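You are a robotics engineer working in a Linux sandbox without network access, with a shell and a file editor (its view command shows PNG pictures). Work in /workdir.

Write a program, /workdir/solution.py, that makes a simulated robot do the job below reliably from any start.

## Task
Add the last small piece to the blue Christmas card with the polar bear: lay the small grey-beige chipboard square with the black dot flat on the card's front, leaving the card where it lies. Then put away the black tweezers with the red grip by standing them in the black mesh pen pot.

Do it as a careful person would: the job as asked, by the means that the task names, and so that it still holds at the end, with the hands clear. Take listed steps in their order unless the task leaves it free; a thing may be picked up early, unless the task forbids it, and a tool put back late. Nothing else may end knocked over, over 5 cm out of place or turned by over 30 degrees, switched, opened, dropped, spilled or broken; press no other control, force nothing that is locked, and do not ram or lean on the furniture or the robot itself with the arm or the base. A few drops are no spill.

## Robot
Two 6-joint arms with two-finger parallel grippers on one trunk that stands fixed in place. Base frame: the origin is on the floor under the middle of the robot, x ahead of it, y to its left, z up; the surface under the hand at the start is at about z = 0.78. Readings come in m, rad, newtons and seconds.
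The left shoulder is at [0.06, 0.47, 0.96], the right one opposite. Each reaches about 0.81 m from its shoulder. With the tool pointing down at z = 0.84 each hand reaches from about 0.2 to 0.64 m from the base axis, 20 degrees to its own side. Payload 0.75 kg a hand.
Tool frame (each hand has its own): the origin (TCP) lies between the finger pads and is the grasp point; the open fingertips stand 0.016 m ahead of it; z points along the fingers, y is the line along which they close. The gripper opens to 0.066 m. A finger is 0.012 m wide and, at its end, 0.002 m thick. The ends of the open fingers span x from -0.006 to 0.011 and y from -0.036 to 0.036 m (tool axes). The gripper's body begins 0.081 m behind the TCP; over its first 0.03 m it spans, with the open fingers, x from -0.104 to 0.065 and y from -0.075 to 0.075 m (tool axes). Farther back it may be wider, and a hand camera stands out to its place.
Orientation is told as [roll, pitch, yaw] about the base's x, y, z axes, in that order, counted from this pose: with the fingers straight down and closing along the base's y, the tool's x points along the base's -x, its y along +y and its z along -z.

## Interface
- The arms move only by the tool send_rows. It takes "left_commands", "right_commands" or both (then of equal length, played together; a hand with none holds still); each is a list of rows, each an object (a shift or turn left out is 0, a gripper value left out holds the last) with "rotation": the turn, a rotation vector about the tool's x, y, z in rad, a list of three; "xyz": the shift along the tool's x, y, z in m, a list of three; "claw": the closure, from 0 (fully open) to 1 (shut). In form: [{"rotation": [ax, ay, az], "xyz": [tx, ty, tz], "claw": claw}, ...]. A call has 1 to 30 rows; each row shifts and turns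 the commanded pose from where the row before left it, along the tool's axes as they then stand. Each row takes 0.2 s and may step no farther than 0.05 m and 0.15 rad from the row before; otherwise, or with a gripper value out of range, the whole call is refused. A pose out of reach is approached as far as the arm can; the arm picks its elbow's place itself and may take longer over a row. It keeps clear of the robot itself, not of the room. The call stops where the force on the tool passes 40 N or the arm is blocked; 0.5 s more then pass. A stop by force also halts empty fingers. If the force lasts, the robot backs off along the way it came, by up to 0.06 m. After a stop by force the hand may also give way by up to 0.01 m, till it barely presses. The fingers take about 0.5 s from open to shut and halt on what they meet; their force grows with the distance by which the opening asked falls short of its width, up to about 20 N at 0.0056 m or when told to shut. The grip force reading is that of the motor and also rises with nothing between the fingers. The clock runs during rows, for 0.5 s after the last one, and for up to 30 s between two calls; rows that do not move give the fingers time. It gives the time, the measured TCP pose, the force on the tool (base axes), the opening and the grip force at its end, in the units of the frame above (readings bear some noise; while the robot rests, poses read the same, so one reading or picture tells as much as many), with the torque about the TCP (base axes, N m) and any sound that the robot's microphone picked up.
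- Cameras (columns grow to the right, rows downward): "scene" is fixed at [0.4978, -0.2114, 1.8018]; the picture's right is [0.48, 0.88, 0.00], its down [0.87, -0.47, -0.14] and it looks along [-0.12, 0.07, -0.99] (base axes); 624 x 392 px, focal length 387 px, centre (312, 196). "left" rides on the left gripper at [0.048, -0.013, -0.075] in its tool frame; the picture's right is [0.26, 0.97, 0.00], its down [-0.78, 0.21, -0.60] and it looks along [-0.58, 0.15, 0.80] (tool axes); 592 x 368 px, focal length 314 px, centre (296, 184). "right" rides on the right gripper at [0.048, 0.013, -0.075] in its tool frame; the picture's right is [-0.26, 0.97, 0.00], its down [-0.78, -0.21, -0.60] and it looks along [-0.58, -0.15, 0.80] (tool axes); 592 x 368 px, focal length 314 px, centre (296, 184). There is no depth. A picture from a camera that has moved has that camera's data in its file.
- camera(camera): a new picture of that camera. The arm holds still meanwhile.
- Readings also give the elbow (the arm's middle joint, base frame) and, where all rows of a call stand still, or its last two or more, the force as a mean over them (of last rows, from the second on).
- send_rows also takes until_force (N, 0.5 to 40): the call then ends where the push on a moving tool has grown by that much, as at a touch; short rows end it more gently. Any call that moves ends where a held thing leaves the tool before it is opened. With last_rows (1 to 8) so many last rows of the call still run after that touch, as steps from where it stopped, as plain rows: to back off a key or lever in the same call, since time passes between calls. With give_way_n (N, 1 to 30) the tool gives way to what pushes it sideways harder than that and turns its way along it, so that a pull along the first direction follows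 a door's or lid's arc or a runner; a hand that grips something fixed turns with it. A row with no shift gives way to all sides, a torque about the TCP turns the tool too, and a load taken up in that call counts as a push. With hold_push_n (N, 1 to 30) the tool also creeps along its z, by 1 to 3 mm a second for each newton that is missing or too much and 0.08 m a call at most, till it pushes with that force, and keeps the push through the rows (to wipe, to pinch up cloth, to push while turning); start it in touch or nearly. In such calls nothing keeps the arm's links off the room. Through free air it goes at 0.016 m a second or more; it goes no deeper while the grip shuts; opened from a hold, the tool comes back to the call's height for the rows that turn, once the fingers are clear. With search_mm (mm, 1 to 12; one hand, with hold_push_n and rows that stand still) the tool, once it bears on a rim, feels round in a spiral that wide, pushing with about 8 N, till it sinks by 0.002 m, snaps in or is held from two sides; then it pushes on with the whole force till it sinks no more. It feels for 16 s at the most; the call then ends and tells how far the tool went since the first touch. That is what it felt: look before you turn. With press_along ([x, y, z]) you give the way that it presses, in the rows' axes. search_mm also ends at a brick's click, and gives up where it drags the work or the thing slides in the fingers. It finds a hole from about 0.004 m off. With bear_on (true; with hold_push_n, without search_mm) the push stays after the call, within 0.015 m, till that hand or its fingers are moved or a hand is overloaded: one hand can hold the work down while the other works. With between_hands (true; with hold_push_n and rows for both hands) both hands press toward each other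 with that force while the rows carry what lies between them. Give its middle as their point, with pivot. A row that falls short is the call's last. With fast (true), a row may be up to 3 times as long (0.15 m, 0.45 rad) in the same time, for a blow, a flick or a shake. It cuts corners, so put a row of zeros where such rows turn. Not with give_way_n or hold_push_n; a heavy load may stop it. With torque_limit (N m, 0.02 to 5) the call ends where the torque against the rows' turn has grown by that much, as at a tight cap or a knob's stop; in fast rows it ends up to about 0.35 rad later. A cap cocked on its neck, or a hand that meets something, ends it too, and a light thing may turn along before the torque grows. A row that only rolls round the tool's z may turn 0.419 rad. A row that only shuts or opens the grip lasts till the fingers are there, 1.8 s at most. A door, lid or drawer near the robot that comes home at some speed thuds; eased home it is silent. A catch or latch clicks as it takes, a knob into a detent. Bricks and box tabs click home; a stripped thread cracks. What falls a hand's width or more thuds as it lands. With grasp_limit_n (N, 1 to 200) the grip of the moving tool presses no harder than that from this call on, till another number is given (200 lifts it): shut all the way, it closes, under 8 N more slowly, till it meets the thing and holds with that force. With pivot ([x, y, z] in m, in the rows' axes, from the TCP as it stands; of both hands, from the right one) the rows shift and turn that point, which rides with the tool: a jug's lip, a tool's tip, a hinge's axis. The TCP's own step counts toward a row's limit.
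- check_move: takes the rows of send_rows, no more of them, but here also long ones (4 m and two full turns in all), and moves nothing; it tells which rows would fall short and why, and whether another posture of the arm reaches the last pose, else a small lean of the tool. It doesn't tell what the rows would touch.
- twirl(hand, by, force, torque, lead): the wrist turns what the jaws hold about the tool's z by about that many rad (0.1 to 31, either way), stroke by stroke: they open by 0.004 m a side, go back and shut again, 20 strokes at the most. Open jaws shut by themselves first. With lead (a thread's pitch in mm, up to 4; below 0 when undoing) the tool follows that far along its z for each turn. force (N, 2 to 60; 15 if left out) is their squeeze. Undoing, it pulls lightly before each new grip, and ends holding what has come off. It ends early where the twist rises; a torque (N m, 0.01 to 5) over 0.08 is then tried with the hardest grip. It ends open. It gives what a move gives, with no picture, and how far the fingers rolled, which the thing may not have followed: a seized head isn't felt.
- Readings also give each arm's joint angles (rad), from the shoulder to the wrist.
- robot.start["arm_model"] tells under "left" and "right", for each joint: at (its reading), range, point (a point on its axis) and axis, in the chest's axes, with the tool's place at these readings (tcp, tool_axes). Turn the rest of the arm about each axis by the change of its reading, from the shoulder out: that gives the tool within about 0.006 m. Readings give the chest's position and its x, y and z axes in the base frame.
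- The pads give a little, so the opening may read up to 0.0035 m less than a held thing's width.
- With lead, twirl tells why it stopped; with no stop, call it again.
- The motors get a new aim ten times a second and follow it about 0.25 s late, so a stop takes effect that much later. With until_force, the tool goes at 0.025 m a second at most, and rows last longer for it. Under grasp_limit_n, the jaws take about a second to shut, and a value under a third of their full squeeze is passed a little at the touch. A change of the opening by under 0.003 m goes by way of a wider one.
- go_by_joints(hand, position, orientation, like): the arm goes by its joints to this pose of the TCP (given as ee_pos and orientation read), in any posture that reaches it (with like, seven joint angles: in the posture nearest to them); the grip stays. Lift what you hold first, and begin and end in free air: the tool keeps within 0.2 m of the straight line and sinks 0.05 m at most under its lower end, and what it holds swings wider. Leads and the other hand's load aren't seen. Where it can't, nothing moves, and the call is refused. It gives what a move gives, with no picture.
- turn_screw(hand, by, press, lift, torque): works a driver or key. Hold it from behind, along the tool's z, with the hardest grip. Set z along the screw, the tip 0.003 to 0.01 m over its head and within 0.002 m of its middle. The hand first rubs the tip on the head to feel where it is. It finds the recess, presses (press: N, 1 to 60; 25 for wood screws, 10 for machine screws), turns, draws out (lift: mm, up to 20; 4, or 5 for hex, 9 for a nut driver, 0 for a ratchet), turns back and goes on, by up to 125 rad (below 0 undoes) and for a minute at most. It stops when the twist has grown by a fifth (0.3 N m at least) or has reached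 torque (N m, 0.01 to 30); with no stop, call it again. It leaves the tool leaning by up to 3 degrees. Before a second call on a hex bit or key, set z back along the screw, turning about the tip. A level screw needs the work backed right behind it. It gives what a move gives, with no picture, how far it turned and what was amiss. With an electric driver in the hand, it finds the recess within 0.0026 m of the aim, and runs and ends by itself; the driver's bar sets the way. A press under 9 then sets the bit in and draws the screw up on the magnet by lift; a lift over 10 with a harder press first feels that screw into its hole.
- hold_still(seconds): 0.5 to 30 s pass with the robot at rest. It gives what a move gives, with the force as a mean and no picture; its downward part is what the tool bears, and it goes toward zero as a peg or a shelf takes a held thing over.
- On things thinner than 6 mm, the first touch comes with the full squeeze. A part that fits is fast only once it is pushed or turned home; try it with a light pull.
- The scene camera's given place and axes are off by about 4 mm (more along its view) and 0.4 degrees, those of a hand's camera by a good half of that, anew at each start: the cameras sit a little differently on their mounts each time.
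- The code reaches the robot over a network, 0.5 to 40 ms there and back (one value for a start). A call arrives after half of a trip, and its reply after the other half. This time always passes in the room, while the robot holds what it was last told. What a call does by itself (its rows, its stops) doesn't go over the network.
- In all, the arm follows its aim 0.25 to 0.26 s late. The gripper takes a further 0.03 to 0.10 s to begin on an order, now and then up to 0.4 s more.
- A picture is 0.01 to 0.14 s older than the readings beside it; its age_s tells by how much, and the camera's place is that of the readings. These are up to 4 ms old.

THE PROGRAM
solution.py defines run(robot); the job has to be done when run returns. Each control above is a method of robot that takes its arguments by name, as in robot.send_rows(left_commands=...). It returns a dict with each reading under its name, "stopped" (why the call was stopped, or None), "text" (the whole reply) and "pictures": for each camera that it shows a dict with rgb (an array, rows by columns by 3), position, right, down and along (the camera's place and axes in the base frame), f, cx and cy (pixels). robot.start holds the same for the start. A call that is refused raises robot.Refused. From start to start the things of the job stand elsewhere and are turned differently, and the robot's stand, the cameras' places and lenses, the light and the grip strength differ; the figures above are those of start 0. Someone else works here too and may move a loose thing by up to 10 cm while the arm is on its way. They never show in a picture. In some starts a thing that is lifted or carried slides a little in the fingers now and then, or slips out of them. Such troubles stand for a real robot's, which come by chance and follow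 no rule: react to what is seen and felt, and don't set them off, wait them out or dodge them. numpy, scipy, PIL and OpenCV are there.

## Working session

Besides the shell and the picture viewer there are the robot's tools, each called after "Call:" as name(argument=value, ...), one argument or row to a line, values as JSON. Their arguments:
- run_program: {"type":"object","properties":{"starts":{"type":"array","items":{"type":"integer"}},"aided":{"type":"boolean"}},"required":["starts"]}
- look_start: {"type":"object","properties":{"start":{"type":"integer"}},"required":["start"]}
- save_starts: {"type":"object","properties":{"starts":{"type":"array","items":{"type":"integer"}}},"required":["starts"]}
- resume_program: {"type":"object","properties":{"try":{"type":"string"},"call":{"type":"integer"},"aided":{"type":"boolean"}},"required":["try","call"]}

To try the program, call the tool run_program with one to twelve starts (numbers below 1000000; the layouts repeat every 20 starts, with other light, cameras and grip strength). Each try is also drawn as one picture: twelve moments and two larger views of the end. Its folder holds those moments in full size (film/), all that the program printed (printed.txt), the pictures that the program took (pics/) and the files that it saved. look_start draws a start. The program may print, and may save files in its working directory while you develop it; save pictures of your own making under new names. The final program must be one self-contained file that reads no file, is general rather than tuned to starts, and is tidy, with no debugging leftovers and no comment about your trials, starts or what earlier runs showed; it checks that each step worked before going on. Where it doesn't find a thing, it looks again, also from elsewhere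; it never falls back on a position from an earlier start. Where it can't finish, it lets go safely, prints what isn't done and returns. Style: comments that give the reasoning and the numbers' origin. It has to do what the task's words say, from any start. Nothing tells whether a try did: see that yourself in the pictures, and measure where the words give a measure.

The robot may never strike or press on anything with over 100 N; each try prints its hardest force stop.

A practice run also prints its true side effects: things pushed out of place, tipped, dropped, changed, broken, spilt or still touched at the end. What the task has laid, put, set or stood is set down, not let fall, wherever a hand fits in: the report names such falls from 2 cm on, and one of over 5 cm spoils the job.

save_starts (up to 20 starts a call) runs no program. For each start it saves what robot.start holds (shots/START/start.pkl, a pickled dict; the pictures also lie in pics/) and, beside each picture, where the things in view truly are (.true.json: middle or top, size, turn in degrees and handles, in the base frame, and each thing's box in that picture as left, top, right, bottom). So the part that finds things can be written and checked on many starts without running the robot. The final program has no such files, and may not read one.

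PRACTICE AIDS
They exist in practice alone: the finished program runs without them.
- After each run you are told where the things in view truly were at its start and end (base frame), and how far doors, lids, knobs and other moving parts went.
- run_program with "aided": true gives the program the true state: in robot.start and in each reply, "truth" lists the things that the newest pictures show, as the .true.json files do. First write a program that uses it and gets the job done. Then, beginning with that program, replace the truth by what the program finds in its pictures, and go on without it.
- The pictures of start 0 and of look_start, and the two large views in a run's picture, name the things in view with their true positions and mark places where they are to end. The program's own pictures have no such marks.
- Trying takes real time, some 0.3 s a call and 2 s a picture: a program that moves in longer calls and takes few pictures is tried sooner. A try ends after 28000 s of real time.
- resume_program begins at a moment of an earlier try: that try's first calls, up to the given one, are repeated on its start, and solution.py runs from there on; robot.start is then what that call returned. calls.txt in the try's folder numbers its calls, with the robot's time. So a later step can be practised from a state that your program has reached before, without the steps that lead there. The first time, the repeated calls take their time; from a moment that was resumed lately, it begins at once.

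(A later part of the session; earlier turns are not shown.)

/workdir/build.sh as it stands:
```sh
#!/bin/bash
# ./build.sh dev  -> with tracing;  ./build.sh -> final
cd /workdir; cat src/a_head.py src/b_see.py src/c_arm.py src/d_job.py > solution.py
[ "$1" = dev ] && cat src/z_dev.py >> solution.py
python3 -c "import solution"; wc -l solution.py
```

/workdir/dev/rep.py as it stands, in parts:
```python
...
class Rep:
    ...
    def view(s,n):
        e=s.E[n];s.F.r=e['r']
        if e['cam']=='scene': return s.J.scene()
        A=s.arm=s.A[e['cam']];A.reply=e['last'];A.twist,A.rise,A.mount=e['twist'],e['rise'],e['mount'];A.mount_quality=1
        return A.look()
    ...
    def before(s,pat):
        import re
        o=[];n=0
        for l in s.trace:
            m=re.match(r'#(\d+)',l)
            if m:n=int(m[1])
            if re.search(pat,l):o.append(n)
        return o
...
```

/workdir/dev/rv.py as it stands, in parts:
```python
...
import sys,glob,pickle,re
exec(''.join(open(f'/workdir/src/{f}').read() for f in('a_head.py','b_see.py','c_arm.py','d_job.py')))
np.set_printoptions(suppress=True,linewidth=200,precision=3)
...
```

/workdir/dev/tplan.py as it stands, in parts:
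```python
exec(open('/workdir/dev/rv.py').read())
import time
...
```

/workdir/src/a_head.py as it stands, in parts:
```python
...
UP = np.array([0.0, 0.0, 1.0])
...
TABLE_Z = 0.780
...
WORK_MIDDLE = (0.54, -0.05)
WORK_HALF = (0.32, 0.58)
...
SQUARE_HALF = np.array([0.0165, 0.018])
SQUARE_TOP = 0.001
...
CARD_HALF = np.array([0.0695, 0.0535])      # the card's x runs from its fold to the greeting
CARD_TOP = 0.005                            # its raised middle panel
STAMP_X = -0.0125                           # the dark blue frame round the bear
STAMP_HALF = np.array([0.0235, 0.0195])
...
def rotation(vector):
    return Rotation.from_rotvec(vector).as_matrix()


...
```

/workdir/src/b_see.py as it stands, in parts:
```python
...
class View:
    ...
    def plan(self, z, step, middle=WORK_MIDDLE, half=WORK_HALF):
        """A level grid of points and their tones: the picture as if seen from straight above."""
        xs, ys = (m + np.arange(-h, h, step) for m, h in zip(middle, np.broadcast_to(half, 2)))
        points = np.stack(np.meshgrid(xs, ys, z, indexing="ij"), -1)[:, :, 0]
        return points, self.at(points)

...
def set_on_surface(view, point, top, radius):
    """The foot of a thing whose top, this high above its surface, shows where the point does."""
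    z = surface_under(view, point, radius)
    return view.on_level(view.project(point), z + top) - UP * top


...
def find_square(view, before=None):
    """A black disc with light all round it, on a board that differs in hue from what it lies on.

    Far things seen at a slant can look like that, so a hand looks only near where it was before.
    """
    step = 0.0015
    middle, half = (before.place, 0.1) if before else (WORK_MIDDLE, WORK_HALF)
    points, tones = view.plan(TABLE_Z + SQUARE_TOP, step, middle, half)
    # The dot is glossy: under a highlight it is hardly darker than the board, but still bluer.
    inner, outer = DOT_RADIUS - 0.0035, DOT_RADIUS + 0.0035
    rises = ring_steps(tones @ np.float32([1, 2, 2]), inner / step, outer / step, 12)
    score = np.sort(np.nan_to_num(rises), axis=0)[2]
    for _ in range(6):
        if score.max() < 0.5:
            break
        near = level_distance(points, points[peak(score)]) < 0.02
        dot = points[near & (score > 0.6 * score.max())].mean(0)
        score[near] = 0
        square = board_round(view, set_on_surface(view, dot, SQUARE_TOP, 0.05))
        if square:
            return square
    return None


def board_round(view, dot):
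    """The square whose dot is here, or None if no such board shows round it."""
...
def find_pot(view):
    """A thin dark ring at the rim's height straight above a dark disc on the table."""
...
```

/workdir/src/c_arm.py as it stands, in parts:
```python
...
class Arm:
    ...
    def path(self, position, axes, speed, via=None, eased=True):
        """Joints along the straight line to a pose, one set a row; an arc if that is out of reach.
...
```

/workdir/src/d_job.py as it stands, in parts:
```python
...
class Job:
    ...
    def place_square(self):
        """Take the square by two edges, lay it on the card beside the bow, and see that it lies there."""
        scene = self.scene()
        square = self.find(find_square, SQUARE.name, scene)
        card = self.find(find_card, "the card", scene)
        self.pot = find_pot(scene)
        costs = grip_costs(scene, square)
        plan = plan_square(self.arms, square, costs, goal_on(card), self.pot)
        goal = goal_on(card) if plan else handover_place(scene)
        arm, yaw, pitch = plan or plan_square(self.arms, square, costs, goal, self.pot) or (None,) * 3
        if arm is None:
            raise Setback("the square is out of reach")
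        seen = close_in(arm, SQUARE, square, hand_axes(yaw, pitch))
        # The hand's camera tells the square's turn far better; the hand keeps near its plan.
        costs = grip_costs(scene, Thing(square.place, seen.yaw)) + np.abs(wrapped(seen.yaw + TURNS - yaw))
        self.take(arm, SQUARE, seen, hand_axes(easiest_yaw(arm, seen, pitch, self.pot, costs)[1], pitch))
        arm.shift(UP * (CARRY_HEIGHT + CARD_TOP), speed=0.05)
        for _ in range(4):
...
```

```bash
cd /workdir && grep -E "touch_down|Setback|card fro|find_square" runs/060_start192/trace.txt | cut -c1-220 | head -40; echo; grep -E "touch_down|Setback|card fro" runs/060_start187/trace.txt | cut -c1-220 | head -24
```

```text
chipboar[0.388, 0.224, 0.781] y176.0 t0 tweezers[0.688, -0.189, 0.791] y-99.0 t2 pen pot[0.406, -0.375, 0.829] y-6.0 t0 card fro[0.387, -0.004, 0.782] yNone tNone
    find_square [390.  222.5 780. ] y173.7
    find_square [385.3 224.3 780. ] y175.9
    find_square [386.4 225.1 780. ] y175.8
    find_square [387.4 225.1 780. ] y177.7
    find_square [387.8 225.  780. ] y177.7
#14(3) t27.4 l touch_down to [0.3905 0.2249 0.7977] err [ 0.9 -1.3 -1.2] deg [-0.2 -0.1 -0.2] F [-4.3, 4.4, 3.9] w49.6/0.0  
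    find_square [388.5 225.4 780. ] y177.6
Setback: stopped in row 17 (left hand): the held thing left the tool; the commanded pose is now the measured one
    find_square [381.6  10.5 786. ] y157.9
    find_square [379.7  16.4 786. ] y151.7
    find_square [378.6  18.1 780. ] y151.8
    find_square [377.5  15.8 780. ] y154.4
    find_square [378.1  16.1 780. ] y154.2
#41(2) t71.1 r touch_down to [0.3792 0.0185 0.7977] err [0.2 1.9 2.7] deg [ 0.7 -0.5  0. ] F [6.7, 8.7, 5.0] w50.0/0.0  chipboar[0.38, 0.013, 0.785] y155.0 t0 card fro[0.388, -0.002, 0.782] yNone tNone
    find_square [378.4  16.6 780. ] y154.0
#43(1) t73.5 r set_opening  w32.4/8.7  chipboar[0.377, 0.016, 0.785] y155.0 t0 card fro[0.392, -0.003, 0.782] yNone tNone
#44(1) t74.4 r set_opening  w32.4/8.3  card fro[0.393, -0.003, 0.782] yNone tNone
#52(4) t83.5 r touch_down to [0.3823 0.0181 0.8027] err [ 0.8  0.7 -3.9] deg [ 0.2 -0.1  0.1] F [-13.1, -18.1, 0.0] w32.4/8.8  chipboar[0.383, 0.012, 0.786] y161.0 t1
    find_square [379.9  11.9 786. ] y160.4
    find_square [386.1  11.  786. ] y164.0
#73(2) t126.1 r touch_down to [ 0.6846 -0.1947  0.8074] err [-0.1  1.2  1.6] deg [ 0.1  0.  -0.1] F [-24.4, -6.1, 1.9] w27.8/0.0  
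    find_square [386.1  11.  786. ] y164.0

chipboar[0.41, 0.149, 0.781] y-99.0 t0 tweezers[0.688, -0.139, 0.791] y-99.0 t2 pen pot[0.324, -0.271, 0.829] y-122.0 t0 card fro[0.413, -0.053, 0.782] yNone tNone
#15(3) t31.6 l touch_down to [0.408  0.1429 0.7994] err [ 0.3 -1.5 -1.3] deg [-0.5 -0.2  0.3] F [-1.6, 1.3, 4.5] w50.4/0.9  
Setback: stopped in row 8 (left hand): the held thing left the tool; the commanded pose is now the measured one
#42(3) t75.4 l touch_down to [0.4102 0.0913 0.7994] err [ 1.  -0.8 -2.3] deg [-0.1 -0.1  0.5] F [-4.7, 7.7, 0.0] w50.0/0.0  
Setback: stopped in row 4 (left hand): the held thing left the tool; the commanded pose is now the measured one
#68(2) t116.1 r touch_down to [0.4163 0.0815 0.7995] err [ 0.   2.  -0.2] deg [ 0.1 -0.1  0. ] F [1.3, 1.7, 1.6] w50.0/0.0  
#79(3) t131.2 r touch_down to [ 0.4273 -0.0553  0.8045] err [ 1.7  0.8 -1.6] deg [ 0.  -0.4 -0.6] F [-4.4, -6.0, 2.8] w35.5/10.2  chipboar[0.428, -0.053, 0.785] y-112.0 t0 card fro[0.414, -0.053, 0.782] yNone tNone
#81(1) t133.5 r set_opening  w44.5/0.1  chipboar[0.428, -0.053, 0.785] y-112.0 t0 card fro[0.414, -0.052, 0.782] yNone tNone
#99(2) t172.3 r touch_down to [ 0.6855 -0.1441  0.8083] err [0.7 1.5 2.2] deg [ 0.3 -0.2 -0. ] F [-0.9, -1.1, 2.0] w27.9/0.2  
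#105(2) t182.0 r touch_down to [ 0.6825 -0.1488  0.8083] err [ 1.   0.8 -0.1] deg [ 0.3  0.1 -0.3] F [-12.1, -4.8, 1.0] w27.9/0.1  tweezers[0.689, -0.139, 0.791] y-99.0 t0
Setback: stopped in row 15 (right hand): the held thing left the tool; the commanded pose is now the measured one
#137(2) t241.3 r touch_down to [ 0.6496 -0.1941  0.8073] err [ 4.9  3.1 11.6] deg [ 1.4 -0.9 -0.3] F [-1.4, 0.5, 1.4] w27.4/0.4  tweezers[0.654, -0.188, 0.795] y-110.0 t179
#145(2) t249.3 r touch_down to [ 0.654  -0.1868  0.8071] err [ 3.7  1.  11.7] deg [ 1.4 -0.8 -0.5] F [-19.3, -6.0, 4.5] w23.2/0.1  tweezers[0.655, -0.189, 0.795] y-111.0 t179
#151(2) t256.1 r touch_down to [ 0.656  -0.1824  0.8069] err [ 3.1  3.8 11.8] deg [ 1.5 -0.9  0. ] F [-9.3, -1.8, 2.8] w20.3/0.0  tweezers[0.656, -0.189, 0.795] y-112.0 t179
#158(2) t266.6 r touch_down to [ 0.6603 -0.1744  0.8069] err [ 3.2  3.  11.5] deg [ 1.2 -0.9 -0.2] F [8.1, 2.3, 2.5] w20.3/0.3  tweezers[0.658, -0.189, 0.795] y-116.0 t179
#169(2) t279.9 r touch_down to [ 0.6524 -0.2131  0.8069] err [0.8 0.1 2.3] deg [ 0.3 -0.1 -0.1] F [-6.6, -2.3, 2.5] w20.5/0.8  tweezers[0.659, -0.189, 0.795] y-115.0 t179
```

```bash
cd /workdir && cat res.sh src/z_res.py && python3 - <<'E'
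import sys
sys.path.insert(0,'/workdir/dev'); from sub import sub
sub('a_head.py',[("""CARD_TOP = 0.005                            # its raised middle panel
""","""CARD_THICKNESS = 0.003
CARD_TOP = 0.005                            # its raised middle panel
""")])
sub('b_see.py',[("""    Far things seen at a slant can look like that, so a hand looks only near where it was before.
    \"\"\"
    step = 0.0015
    middle, half = (before.place, 0.1) if before else (WORK_MIDDLE, WORK_HALF)
    points, tones = view.plan(TABLE_Z + SQUARE_TOP, step, middle, half)
""","""    Far things seen at a slant can look like that, so a hand looks only near where it was before.
    \"\"\"
    step = 0.0015
    middle, half = (before.place, 0.1) if before else ((*WORK_MIDDLE, TABLE_Z), WORK_HALF)
    points, tones = view.plan(middle[2] + SQUARE_TOP, step, middle, half)
"""),("""        square = board_round(view, set_on_surface(view, dot, SQUARE_TOP, 0.05))
""","""        foot = dot - UP * SQUARE_TOP if before else set_on_surface(view, dot, SQUARE_TOP, 0.05)
        square = board_round(view, foot)
""")])
sub('d_job.py',[("""        self.pot = find_pot(scene)
        costs = grip_costs""","""        self.pot = find_pot(scene)
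        # After a slip the square may lie wholly on the card, and then as much higher.
        if all(np.abs((square.place - card.place) @ rotation(UP * card.yaw))[:2] < CARD_HALF - SQUARE_HALF):
            square.place[2] = card.place[2] + CARD_THICKNESS
        costs = grip_costs""")])
E
sed -n 28,40p runs/060_start184/calls.txt | cut -c1-100; grep -n "scene" runs/060_start192/calls.txt | cut -c1-100; ./res.sh 060_start184 place_square
```

```text
#!/bin/bash
# res.sh RUNDIR [step]
cd /workdir; ./build.sh dev >/dev/null; sed -e s/RUNDIR/$1/ -e s/stow_tweezers/${2:-stow_tweezers}/ src/z_res.py >> solution.py
def _run(robot):
    now = robot.start
    LOG[0]["r"] = robot.start = pickle.load(open("/workdir/runs/RUNDIR/log.pkl", "rb"))[0]["r"]
    job = Job(robot)
    for arm in job.arms:
        arm.reply = now; arm.command = arm.joints + arm.model.lag(arm.joints)[0]; arm.adrift = True
    job.attempt(job.stow_tweezers)
    job.tidy_up()
28 42.1 s send_rows
29 44.0 s send_rows
30 45.5 s send_rows
31 50.1 s send_rows
32 52.0 s send_rows
33 52.0 s camera
34 58.7 s send_rows
35 60.0 s send_rows
36 60.0 s camera
37 61.6 s send_rows
38 61.6 s camera
39 63.8 s send_rows
40 65.5 s send_rows
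```

Call:
resume_program(
  try="060_start184",
  call=32,
  aided=true,
)

```text
start 184: the program ran to its end; ended at 120 s after 56 calls; force stops 0; side effects: none; picture: runs/061_start184/film.png
truly, at the start (base frame, m): chipboard square middle [0.397, 0.176, 0.781], turned -56.0 degrees; tweezers middle [0.688, -0.189, 0.791], turned -99.0 degrees; pen pot middle [0.422, -0.325, 0.829], turned -126.0 degrees; card front middle [0.393, 0.021, 0.782], turned to -0.0 degrees (shut 0.0, open 172.0); ribbon bow middle [0.406, -0.007, 0.786], turned to -0.0 degrees (shut -4.0, open 60.0); ribbon bow middle [0.428, -0.028, 0.783], turned to -4.5 degrees (shut -9.0, open 60.0); wax pick middle [0.587, 0.013, 0.79], turned 99.0 degrees
truly, at the end (base frame, m): chipboard square middle [0.376, 0.02, 0.785], turned -64.0 degrees; christmas card middle [0.404, 0.011, 0.78], turned 117.0 degrees; tweezers middle [0.688, -0.189, 0.791], turned -99.0 degrees; pen pot middle [0.422, -0.325, 0.829], turned -126.0 degrees; card offcut middle [0.525, 0.594, 0.784], turned -95.0 degrees; card offcut middle [0.525, 0.618, 0.784], turned -91.0 degrees; scrap tray middle [0.525, 0.63, 0.792], turned -90.0 degrees; card offcut middle [0.525, 0.642, 0.784], turned -87.0 degrees; card offcut middle [0.525, 0.666, 0.784], turned -83.0 degrees
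truly, parts that move: card front turns from 0 (shut) to 172 (open) degrees: -0 at the start, -0 to -0 on the way, -0 at the end; ribbon bow turns from -4 (shut) to 60 (open) degrees: -0 at the start, -0 to -0 on the way, -0 at the end; ribbon bow turns from -9 (shut) to 60 (open) degrees: -4.5 at the start, -4.5 to -4.5 on the way, -4.5 at the end; tweezer grip turns from 0 (shut) to 4 (open) degrees: -0 at the start, -0 to -0 on the way, -0 at the end; ribbon bow turns from -4 (shut) to 60 (open) degrees: 0 at the start, 0 to 0.1 on the way, 0.1 at the end; ribbon bow turns from -9 (shut) to 60 (open) degrees: -4.2 at the start, -4.5 to -4.2 on the way, -4.5 at the end; sequin box lid turns from 0 (shut) to 150 (open) degrees: -0 at the start, -0 to -0 on the way, -0 at the end; ribbon bow turns from -4 (shut) to 60 (open) degrees: 0.1 at the start, 0.1 to 0.1 on the way, 0.1 at the end
```

```bash
cd /workdir && cut -c1-230 runs/061_start184/trace.txt | sed -n 8,75p
```

```text
    find_square [381.2  47.5 780. ] y299.8
#5(1) t63.1 l move to [0.3831 0.044  0.851 ] err [-0.6 -0.5  1.6] deg [0.2 0.1 0.2] F [-12.6, 17.9, -0.1] w66.0/0.0  
#6(1) t63.1 l look  w66.0/0.0  
    find_square [380.5  49.5 780. ] y299.7
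#6(0) t63.1 l level twist [1.8 0.2 0.1] rise -0.9 w66.0/0.0  
    find_square [380.2  51.8 780. ] y299.6
#7(1) t65.5 l set_opening  w49.8/0.1  
#10(3) t69.7 l move to [0.3821 0.0484 0.809 ] err [ 0.2  0.6 -0.4] deg [-0.1 -0.1 -0.1] F [0.5, -0.9, -7.8] w49.8/0.1  
#11(1) t69.7 l look  w49.8/0.1  
    find_square [382.6  51.3 780. ] y299.6
#13(2) t72.6 l touch_down to [0.3846 0.0478 0.796 ] err [ 1.6 -4.3  5.6] deg [-1.1 -0.4 -0.1] F [-7.4, 9.5, 2.6] w49.8/0.0  chipboar[0.384, 0.051, 0.784] y-62.0 t3 card fro[0.394, 0.018, 0.782] yNone tNone
#14(1) t74.0 l move to [0.3862 0.0435 0.8146] err [ 0.4 -0.3 -0.7] deg [0.2 0.1 0. ] F [-0.3, 0.5, -8.4] w49.8/0.1  chipboar[0.384, 0.051, 0.785] y-62.0 t3
#15(1) t74.9 l set_opening  w46.7/0.1  
#16(1) t76.2 l move to [0.3886 0.0408 0.809 ] err [-0.3 -0.4  1.2] deg [-0.3 -0.1 -0.1] F [-12.9, 17.1, 2.1] w46.7/0.1  
#17(1) t76.2 l look  w46.7/0.1  
    find_square [383.4  48.6 780. ] y299.8
#19(2) t79.1 l touch_down to [0.3893 0.0381 0.796 ] err [ 2.9 -3.2  6.3] deg [-0.8 -0.6 -0.2] F [-6.4, 7.3, 1.0] w46.7/0.0  chipboar[0.387, 0.047, 0.785] y-62.0 t3 card fro[0.396, 0.014, 0.782] yNone tNone
#20(1) t80.5 l move to [0.3922 0.0349 0.8153] err [ 0.5 -0.7  0.8] deg [0.1 0.1 0.1] F [1.9, -2.6, -8.1] w46.7/0.1  
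#21(1) t81.4 l set_opening  w46.7/0.1  
#22(1) t83.1 l move to [0.3814 0.052  0.809 ] err [-0.2 -0.4  1.3] deg [-0.5 -0.2 -0.1] F [13.5, -17.9, -4.7] w46.7/0.1  
#23(1) t83.1 l look  w46.7/0.1  
    find_square [386.9  44.1 780. ] y299.6
#24(1) t84.5 l move to [0.3849 0.0476 0.809 ] err [-0.4  0.6 -1.4] deg [ 0.  -0.2 -0.2] F [-12.4, 16.2, 1.3] w46.7/0.1  
#25(1) t84.5 l look  w46.7/0.1  
    find_square [386.7  43.8 780. ] y299.6
#27(2) t87.2 l touch_down to [0.3847 0.0473 0.796 ] err [ 0.8 -3.   4.9] deg [-0.9 -0.2  0.1] F [7.7, -8.7, 5.0] w46.7/0.1  chipboar[0.388, 0.043, 0.784] y-62.0 t3 card fro[0.398, 0.01, 0.782] yNone tNone
#28(1) t88.6 l move to [0.3855 0.0443 0.8139] err [-0.2  0.1 -0.9] deg [ 0.   0.2 -0. ] F [1.8, -2.1, -7.6] w46.7/0.0  chipboar[0.388, 0.043, 0.785] y-62.0 t3
#29(1) t89.5 l set_opening  w46.7/0.2  
#30(1) t90.8 l move to [0.3886 0.0403 0.809 ] err [-0.1 -0.  -0.4] deg [0.  0.1 0.1] F [-11.2, 14.5, 1.6] w46.7/0.1  
#31(1) t90.8 l look  w46.7/0.1  
    find_square [387.4  40.5 780. ] y300.1
#32(1) t92.0 l move to [0.3893 0.037  0.809 ] err [ 0.2 -0.3  0. ] deg [0.  0.1 0.1] F [-12.8, 17.7, 1.4] w46.7/0.0  
#33(1) t92.0 l look  w46.7/0.0  
    find_square [387.1  40.5 780. ] y300.1
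#35(2) t94.9 l touch_down to [0.3891 0.037  0.796 ] err [ 1.8 -2.3  5.3] deg [-0.9 -0.4 -0.1] F [11.5, -14.7, 5.6] w46.7/0.0  chipboar[0.389, 0.041, 0.784] y-62.0 t3 card fro[0.399, 0.008, 0.782] yNone tNone
#36(1) t94.9 l look  w46.7/0.0  
    find_square [386.7  40.1 780. ] y299.7
#37(1) t96.7 l set_opening  w35.5/9.2  chipboar[0.388, 0.041, 0.785] y-62.0 t6 card fro[0.402, 0.01, 0.782] yNone tNone
#38(1) t97.7 l set_opening  w35.5/9.1  
#38(2) t97.7 l grip  w35.5/9.1  
#39(1) t99.2 l move to [0.3896 0.0335 0.819 ] err [ 0.2  0.4 -1.1] deg [0.2 0.2 0. ] F [0.9, -0.4, -8.9] w35.5/8.9  chipboar[0.388, 0.041, 0.807] y-62.0 t6
#40(1) t100.4 l move to [0.3764 0.0256 0.819 ] err [ 0.1  0.7 -1.1] deg [-0.1  0.1  0.2] F [-11.8, 17.9, 0.9] w35.5/8.9  chipboar[0.376, 0.034, 0.807] y-64.0 t5
#41(1) t100.4 l look  w35.5/8.9  
    find_card [392.  12. 780.] y25.0
#42(1) t102.3 l move to [0.3765 0.0125 0.808 ] err [ 0.5 -0.1 -0.4] deg [ 0.1  0.  -0. ] F [-12.8, 19.5, 1.6] w35.5/9.8  chipboar[0.377, 0.021, 0.797] y-64.0 t5
#46(4) t107.0 l touch_down to [0.3765 0.0125 0.801 ] err [ 0.6 -0.6 -4.1] deg [-0.1 -0.1 -0. ] F [-8.5, 13.2, -0.3] w35.5/9.5  chipboar[0.377, 0.02, 0.786] y-64.0 t6
#47(1) t108.1 l move to [0.3771 0.0119 0.7979] err [0.3 0.2 0.9] deg [0.  0.2 0. ] F [-0.8, 1.4, -7.9] w35.5/8.9  chipboar[0.376, 0.02, 0.788] y-64.0 t5
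#48(1) t109.0 l set_opening  w44.5/0.0  chipboar[0.376, 0.02, 0.785] y-64.0 t0
#49(1) t110.3 l move to [0.3783 0.0106 0.8167] err [ 0.8 -1.3  0.5] deg [-0.3 -0.3 -0. ] F [-0.2, -0.3, -8.0] w44.5/0.0  
#50(1) t111.5 l set_opening  w66.0/0.1  
#52(2) t114.1 l move to [0.3625 0.039  0.901 ] err [ 0.3  0.1 -0.3] deg [ 0.2 -0.1 -0. ] F [-4.0, 5.5, 1.6] w66.0/0.0  
#53(1) t114.1 l look  w66.0/0.0  
    find_square [371.1  20.3 785. ] y297.7
    find_card [396.  14. 780.] y28.0
#54(1) t115.6 l move to [0.3627 0.039  0.93  ] err [-0.5  1.3 -0.8] deg [0.2 0.1 0. ] F [1.6, -0.9, -8.4] w66.0/0.0  
#55(1) t120.1 l move to [0.25   0.5201 1.0999] err [-3.  -0.6 -2.1] deg [-0.2  0.2  0. ] F [-6.5, -2.7, -8.0] w66.0/0.0  
# end 
```

```bash
cd /workdir && python3 - <<'E'
import sys
sys.path.insert(0,'/workdir/dev'); from sub import sub
sub('d_job.py',[("""        # After a slip the square may lie wholly on the card, and then as much higher.
        if all(np.abs((square.place - card.place) @ rotation(UP * card.yaw))[:2] < CARD_HALF - SQUARE_HALF):
""","""        # After a slip the square may lie on the card, and then as much higher.
        if all(np.abs((square.place - card.place) @ rotation(UP * card.yaw))[:2] < CARD_HALF):
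""")])
E
./res.sh 060_start184 place_square
```

```text
(no output)
```

Call:
resume_program(
  try="060_start184",
  call=32,
  aided=true,
)

```text
start 184: the program ran to its end; ended at 97 s after 33 calls; force stops 0; side effects: none; picture: runs/062_start184/film.png
truly, at the start (base frame, m): chipboard square middle [0.397, 0.176, 0.781], turned -56.0 degrees; tweezers middle [0.688, -0.189, 0.791], turned -99.0 degrees; pen pot middle [0.422, -0.325, 0.829], turned -126.0 degrees; card front middle [0.393, 0.021, 0.782], turned to -0.0 degrees (shut 0.0, open 172.0); ribbon bow middle [0.406, -0.007, 0.786], turned to -0.0 degrees (shut -4.0, open 60.0); ribbon bow middle [0.428, -0.028, 0.783], turned to -4.5 degrees (shut -9.0, open 60.0); wax pick middle [0.587, 0.013, 0.79], turned 99.0 degrees
truly, at the end (base frame, m): chipboard square middle [0.375, 0.03, 0.785], turned -63.0 degrees; christmas card middle [0.4, 0.021, 0.78], turned 117.0 degrees; tweezers middle [0.688, -0.189, 0.791], turned -99.0 degrees; pen pot middle [0.422, -0.325, 0.829], turned -126.0 degrees; card offcut middle [0.525, 0.594, 0.784], turned -95.0 degrees; card offcut middle [0.525, 0.618, 0.784], turned -91.0 degrees; scrap tray middle [0.525, 0.63, 0.792], turned -90.0 degrees; card offcut middle [0.525, 0.642, 0.784], turned -87.0 degrees; card offcut middle [0.525, 0.666, 0.784], turned -83.0 degrees
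truly, parts that move: card front turns from 0 (shut) to 172 (open) degrees: -0 at the start, -0 to -0 on the way, -0 at the end; ribbon bow turns from -4 (shut) to 60 (open) degrees: -0 at the start, -0 to -0 on the way, -0 at the end; ribbon bow turns from -9 (shut) to 60 (open) degrees: -4.5 at the start, -4.5 to -4.5 on the way, -4.5 at the end; tweezer grip turns from 0 (shut) to 4 (open) degrees: -0 at the start, -0 to -0 on the way, -0 at the end; ribbon bow turns from -4 (shut) to 60 (open) degrees: 0 at the start, 0 to 0.1 on the way, 0.1 at the end; ribbon bow turns from -9 (shut) to 60 (open) degrees: -4.4 at the start, -4.5 to -4.4 on the way, -4.5 at the end; ribbon bow turns from -4 (shut) to 60 (open) degrees: 0.4 at the start, 0.4 to 0.4 on the way, 0.4 at the end; ribbon bow turns from -9 (shut) to 60 (open) degrees: -4.5 at the start, -4.5 to -4.4 on the way, -4.4 at the end
```

```bash
cd /workdir && grep -E "touch_down|Setback|card fro|find_square|level" runs/062_start184/trace.txt | cut -c1-220; for r in 038_start148 038_start154; do grep -nE "Setback" runs/$r/trace.txt | head -3 | cut -c1-150; grep -B1 -m2 find_pot runs/$r/trace.txt | head -0; grep -B3 find_pot runs/$r/trace.txt | grep "^#" | head -3 | cut -c1-80; done
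```

```text
    find_square [378.6  61.6 780. ] y302.0
#2(1) t60.3 l move to [0.3648 0.0836 0.93  ] err [ 0.1  0.1 -1.9] deg [ 0.3  0.5 -0.2] F [-11.2, 14.6, -3.3] w66.0/0.1  card fro[0.393, 0.021, 0.782] yNone tNone
    find_square [380.3  48.7 783. ] y299.9
    find_square [380.1  50.1 783. ] y299.7
#6(0) t63.2 l level twist [ 2.  -0.8 -0.7] rise -1.3 w66.0/0.1  
    find_square [380.9  52.9 783. ] y298.6
    find_square [381.9  52.  783. ] y298.8
#14(2) t73.6 l touch_down to [0.3838 0.0485 0.799 ] err [ 0.1 -2.1  1.8] deg [-0.6 -0.2 -0.4] F [0.5, 0.2, 2.8] w49.8/0.0  chipboar[0.385, 0.052, 0.784] y-62.0 t3 card fro[0.394, 0.018, 0.782] yNone tNone
    find_square [382.9  50.3 783. ] y298.7
#16(1) t75.8 l set_opening  w35.5/8.7  chipboar[0.382, 0.055, 0.784] y-63.0 t7 card fro[0.398, 0.02, 0.782] yNone tNone
#18(1) t78.2 l move to [0.3838 0.0459 0.8222] err [ 0.5  0.1 -1.6] deg [0.2 0.2 0.1] F [2.4, -1.4, -8.1] w35.5/9.0  chipboar[0.382, 0.055, 0.806] y-63.0 t7 card fro[0.398, 0.021, 0.782] yNone tNone
#24(3) t85.0 l touch_down to [0.3765 0.0225 0.801 ] err [ 0.4 -1.4 -1.4] deg [-0.3 -0.1  0.1] F [3.7, -3.2, 4.0] w35.5/9.3  chipboar[0.375, 0.03, 0.785] y-63.0 t3 card fro[0.398, 0.02, 0.782] yNone tNone
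    find_square [372.6  29.9 785. ] y298.5
28:Setback: stopped in row 12 (right hand): the held thing left the tool; the commanded pose is now the measured one
49:Setback: the hand does not see the square at the same place as before
76:Setback: stopped in row 13 (right hand): the held thing left the tool; the commanded pose is now the measured one
#2(1) t10.5 r move to [ 0.2499 -0.5201  1.1   ] err [-1.  -0.6 -0.3] deg [ 0.  -
#31(1) t59.4 r set_opening  w65.9/0.2  
#40(1) t79.0 r move to [ 0.2499 -0.5201  1.1   ] err [-1.9  0.5 -4.7] deg [0.3 0
28:Setback: stopped in row 15 (left hand): the held thing left the tool; the commanded pose is now the measured one
74:Setback: the fingers are 0 mm apart and do not hold the square
106:Setback: the fingers are 0 mm apart and do not hold the square
#2(1) t9.2 r move to [ 0.2499 -0.5201  1.1   ] err [-0.3 -0.7 -1.3] deg [ 0.2  0
#30(1) t53.4 l set_opening  w66.0/0.0  
#68(1) t106.4 l set_opening  w66.0/0.1  
```

```bash
cd /workdir && ./res.sh 038_start154 place_square
```

```text
(no output)
```

Call:
resume_program(
  try="038_start154",
  call=30,
  aided=true,
)

```text
start 154: the program ran to its end; ended at 135 s after 55 calls; force stops 0; side effects: none; picture: runs/063_start154/film.png
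truly, at the start (base frame, m): chipboard square middle [0.381, 0.2, 0.781], turned 156.0 degrees; tweezers middle [0.688, -0.189, 0.791], turned -99.0 degrees; pen pot middle [0.363, -0.388, 0.829], turned -135.0 degrees; ribbon bow middle [0.356, 0.071, 0.783], turned to -4.5 degrees (shut -9.0, open 60.0); ribbon bow middle [0.369, 0.043, 0.786], turned to -0.0 degrees (shut -4.0, open 60.0); card front middle [0.371, 0.012, 0.782], turned to -0.0 degrees (shut 0.0, open 172.0); wax pick middle [0.587, 0.013, 0.79], turned 99.0 degrees; pointed paper snowflake middle [0.608, -0.33, 0.786], turned -82.0 degrees; pick cap middle [0.641, -0.23, 0.791], turned 69.0 degrees
truly, at the end (base frame, m): chipboard square middle [0.376, 0.007, 0.786], turned 90.0 degrees; tweezers middle [0.688, -0.189, 0.791], turned -99.0 degrees; pen pot middle [0.363, -0.388, 0.829], turned -135.0 degrees; card offcut middle [0.525, 0.594, 0.784], turned -95.0 degrees; card offcut middle [0.525, 0.618, 0.784], turned -91.0 degrees; scrap tray middle [0.525, 0.63, 0.792], turned -90.0 degrees; card offcut middle [0.525, 0.642, 0.784], turned -87.0 degrees; card offcut middle [0.525, 0.666, 0.784], turned -83.0 degrees
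truly, parts that move: ribbon bow turns from -9 (shut) to 60 (open) degrees: -4.5 at the start, -4.5 to -4.5 on the way, -4.5 at the end; ribbon bow turns from -4 (shut) to 60 (open) degrees: -0 at the start, -0 to -0 on the way, -0 at the end; card front turns from 0 (shut) to 172 (open) degrees: -0 at the start, -0 to 0.9 on the way, -0 at the end; ribbon bow turns from -4 (shut) to 60 (open) degrees: -0 at the start, -0 to -0 on the way, -0 at the end; tweezer grip turns from 0 (shut) to 4 (open) degrees: -0 at the start, -0 to -0 on the way, -0 at the end; ribbon bow turns from -9 (shut) to 60 (open) degrees: -4.5 at the start, -4.6 to -4.5 on the way, -4.5 at the end; ribbon bow turns from -4 (shut) to 60 (open) degrees: 0.5 at the start, 0.5 to 0.5 on the way, 0.5 at the end; ribbon bow turns from -9 (shut) to 60 (open) degrees: -8.9 at the start, -8.9 to -8.8 on the way, -8.8 at the end
Setback: the fingers are 16 mm apart and do not hold the square
```

```bash
cd /workdir && grep -E "touch_down|Setback|card fro|find_square|level" runs/063_start154/trace.txt | cut -c1-220; ./build.sh dev
```

```text
    find_square [360.7  95.6 780. ] y96.8
#2(1) t60.5 l move to [0.368  0.1462 0.93  ] err [ 0.1 -1.7 -2. ] deg [-0.   0.4 -0.1] F [-11.1, 11.9, -1.1] w66.0/0.1  card fro[0.371, 0.012, 0.782] yNone tNone
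    find_square [375.4  87.4 780. ] y116.7
    find_square [376.6  86.5 780. ] y116.8
#7(0) t64.5 l level twist [-0.9  0.8  2. ] rise 1.2 w66.0/0.0  
    find_square [376.   84.7 780. ] y119.0
    find_square [375.6  84.6 780. ] y119.6
#12(2) t70.8 l touch_down to [0.3755 0.0819 0.7977] err [-1.   1.6 -0.1] deg [0.2 0.3 0.7] F [4.0, -5.8, 7.9] w61.1/0.1  
    find_square [375.6  84.2 780. ] y119.7
#14(1) t76.6 l set_opening  w40.3/7.6  chipboar[0.376, 0.088, 0.784] y116.0 t10 card fro[0.369, 0.011, 0.782] yNone tNone
#16(1) t78.4 l set_opening  w39.6/8.7  chipboar[0.377, 0.088, 0.784] y115.0 t10 card fro[0.369, 0.01, 0.782] yNone tNone
Setback: the fingers are 16 mm apart and do not hold the square
    find_square [364.1  97.7 780. ] y116.4
    find_square [378.3  88.7 780. ] y111.7
    find_square [379.4  88.1 780. ] y111.2
#32(0) t105.3 l level twist [-0.8  0.9  1.9] rise 1.5 w66.0/0.1  
    find_square [378.7  86.1 780. ] y113.5
    find_square [378.4  86.2 780. ] y113.7
#37(2) t111.6 l touch_down to [0.3781 0.0835 0.7977] err [-0.4 -0.3  0.1] deg [-0.1 -0.2  0. ] F [4.4, -3.4, 3.2] w61.7/0.1  
    find_square [378.3  86.2 780. ] y113.9
#39(1) t114.0 l set_opening  w35.3/10.0  chipboar[0.378, 0.091, 0.782] y84.0 t5 card fro[0.369, 0.01, 0.783] yNone tNone now0.9
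#41(1) t116.5 l move to [0.3769 0.0827 0.8205] err [-0.8  1.1 -0.3] deg [-0.  -0.3  0. ] F [0.4, 0.4, -9.5] w35.3/9.9  chipboar[0.377, 0.092, 0.805] y84.0 t5 card fro[0.369, 0.009, 0.782] yNone tNone
#46(2) t123.0 l touch_down to [ 0.38   -0.0017  0.8027] err [-2.7 -0.8 -0.8] deg [-0.1  0.2 -0.1] F [6.8, -8.1, 3.2] w35.3/9.9  chipboar[0.377, 0.006, 0.787] y90.0 t4
#47(1) t124.2 l move to [ 0.3773 -0.0025  0.8029] err [-1.3  0.7 -0.8] deg [0.1 0.2 0.1] F [10.8, -15.4, -5.6] w35.3/10.0  chipboar[0.376, 0.007, 0.787] y90.0 t4 card fro[0.369, 0.01, 0.782] yNone tNone
    find_square [377.3   6.7 785. ] y89.5
1475 solution.py
```

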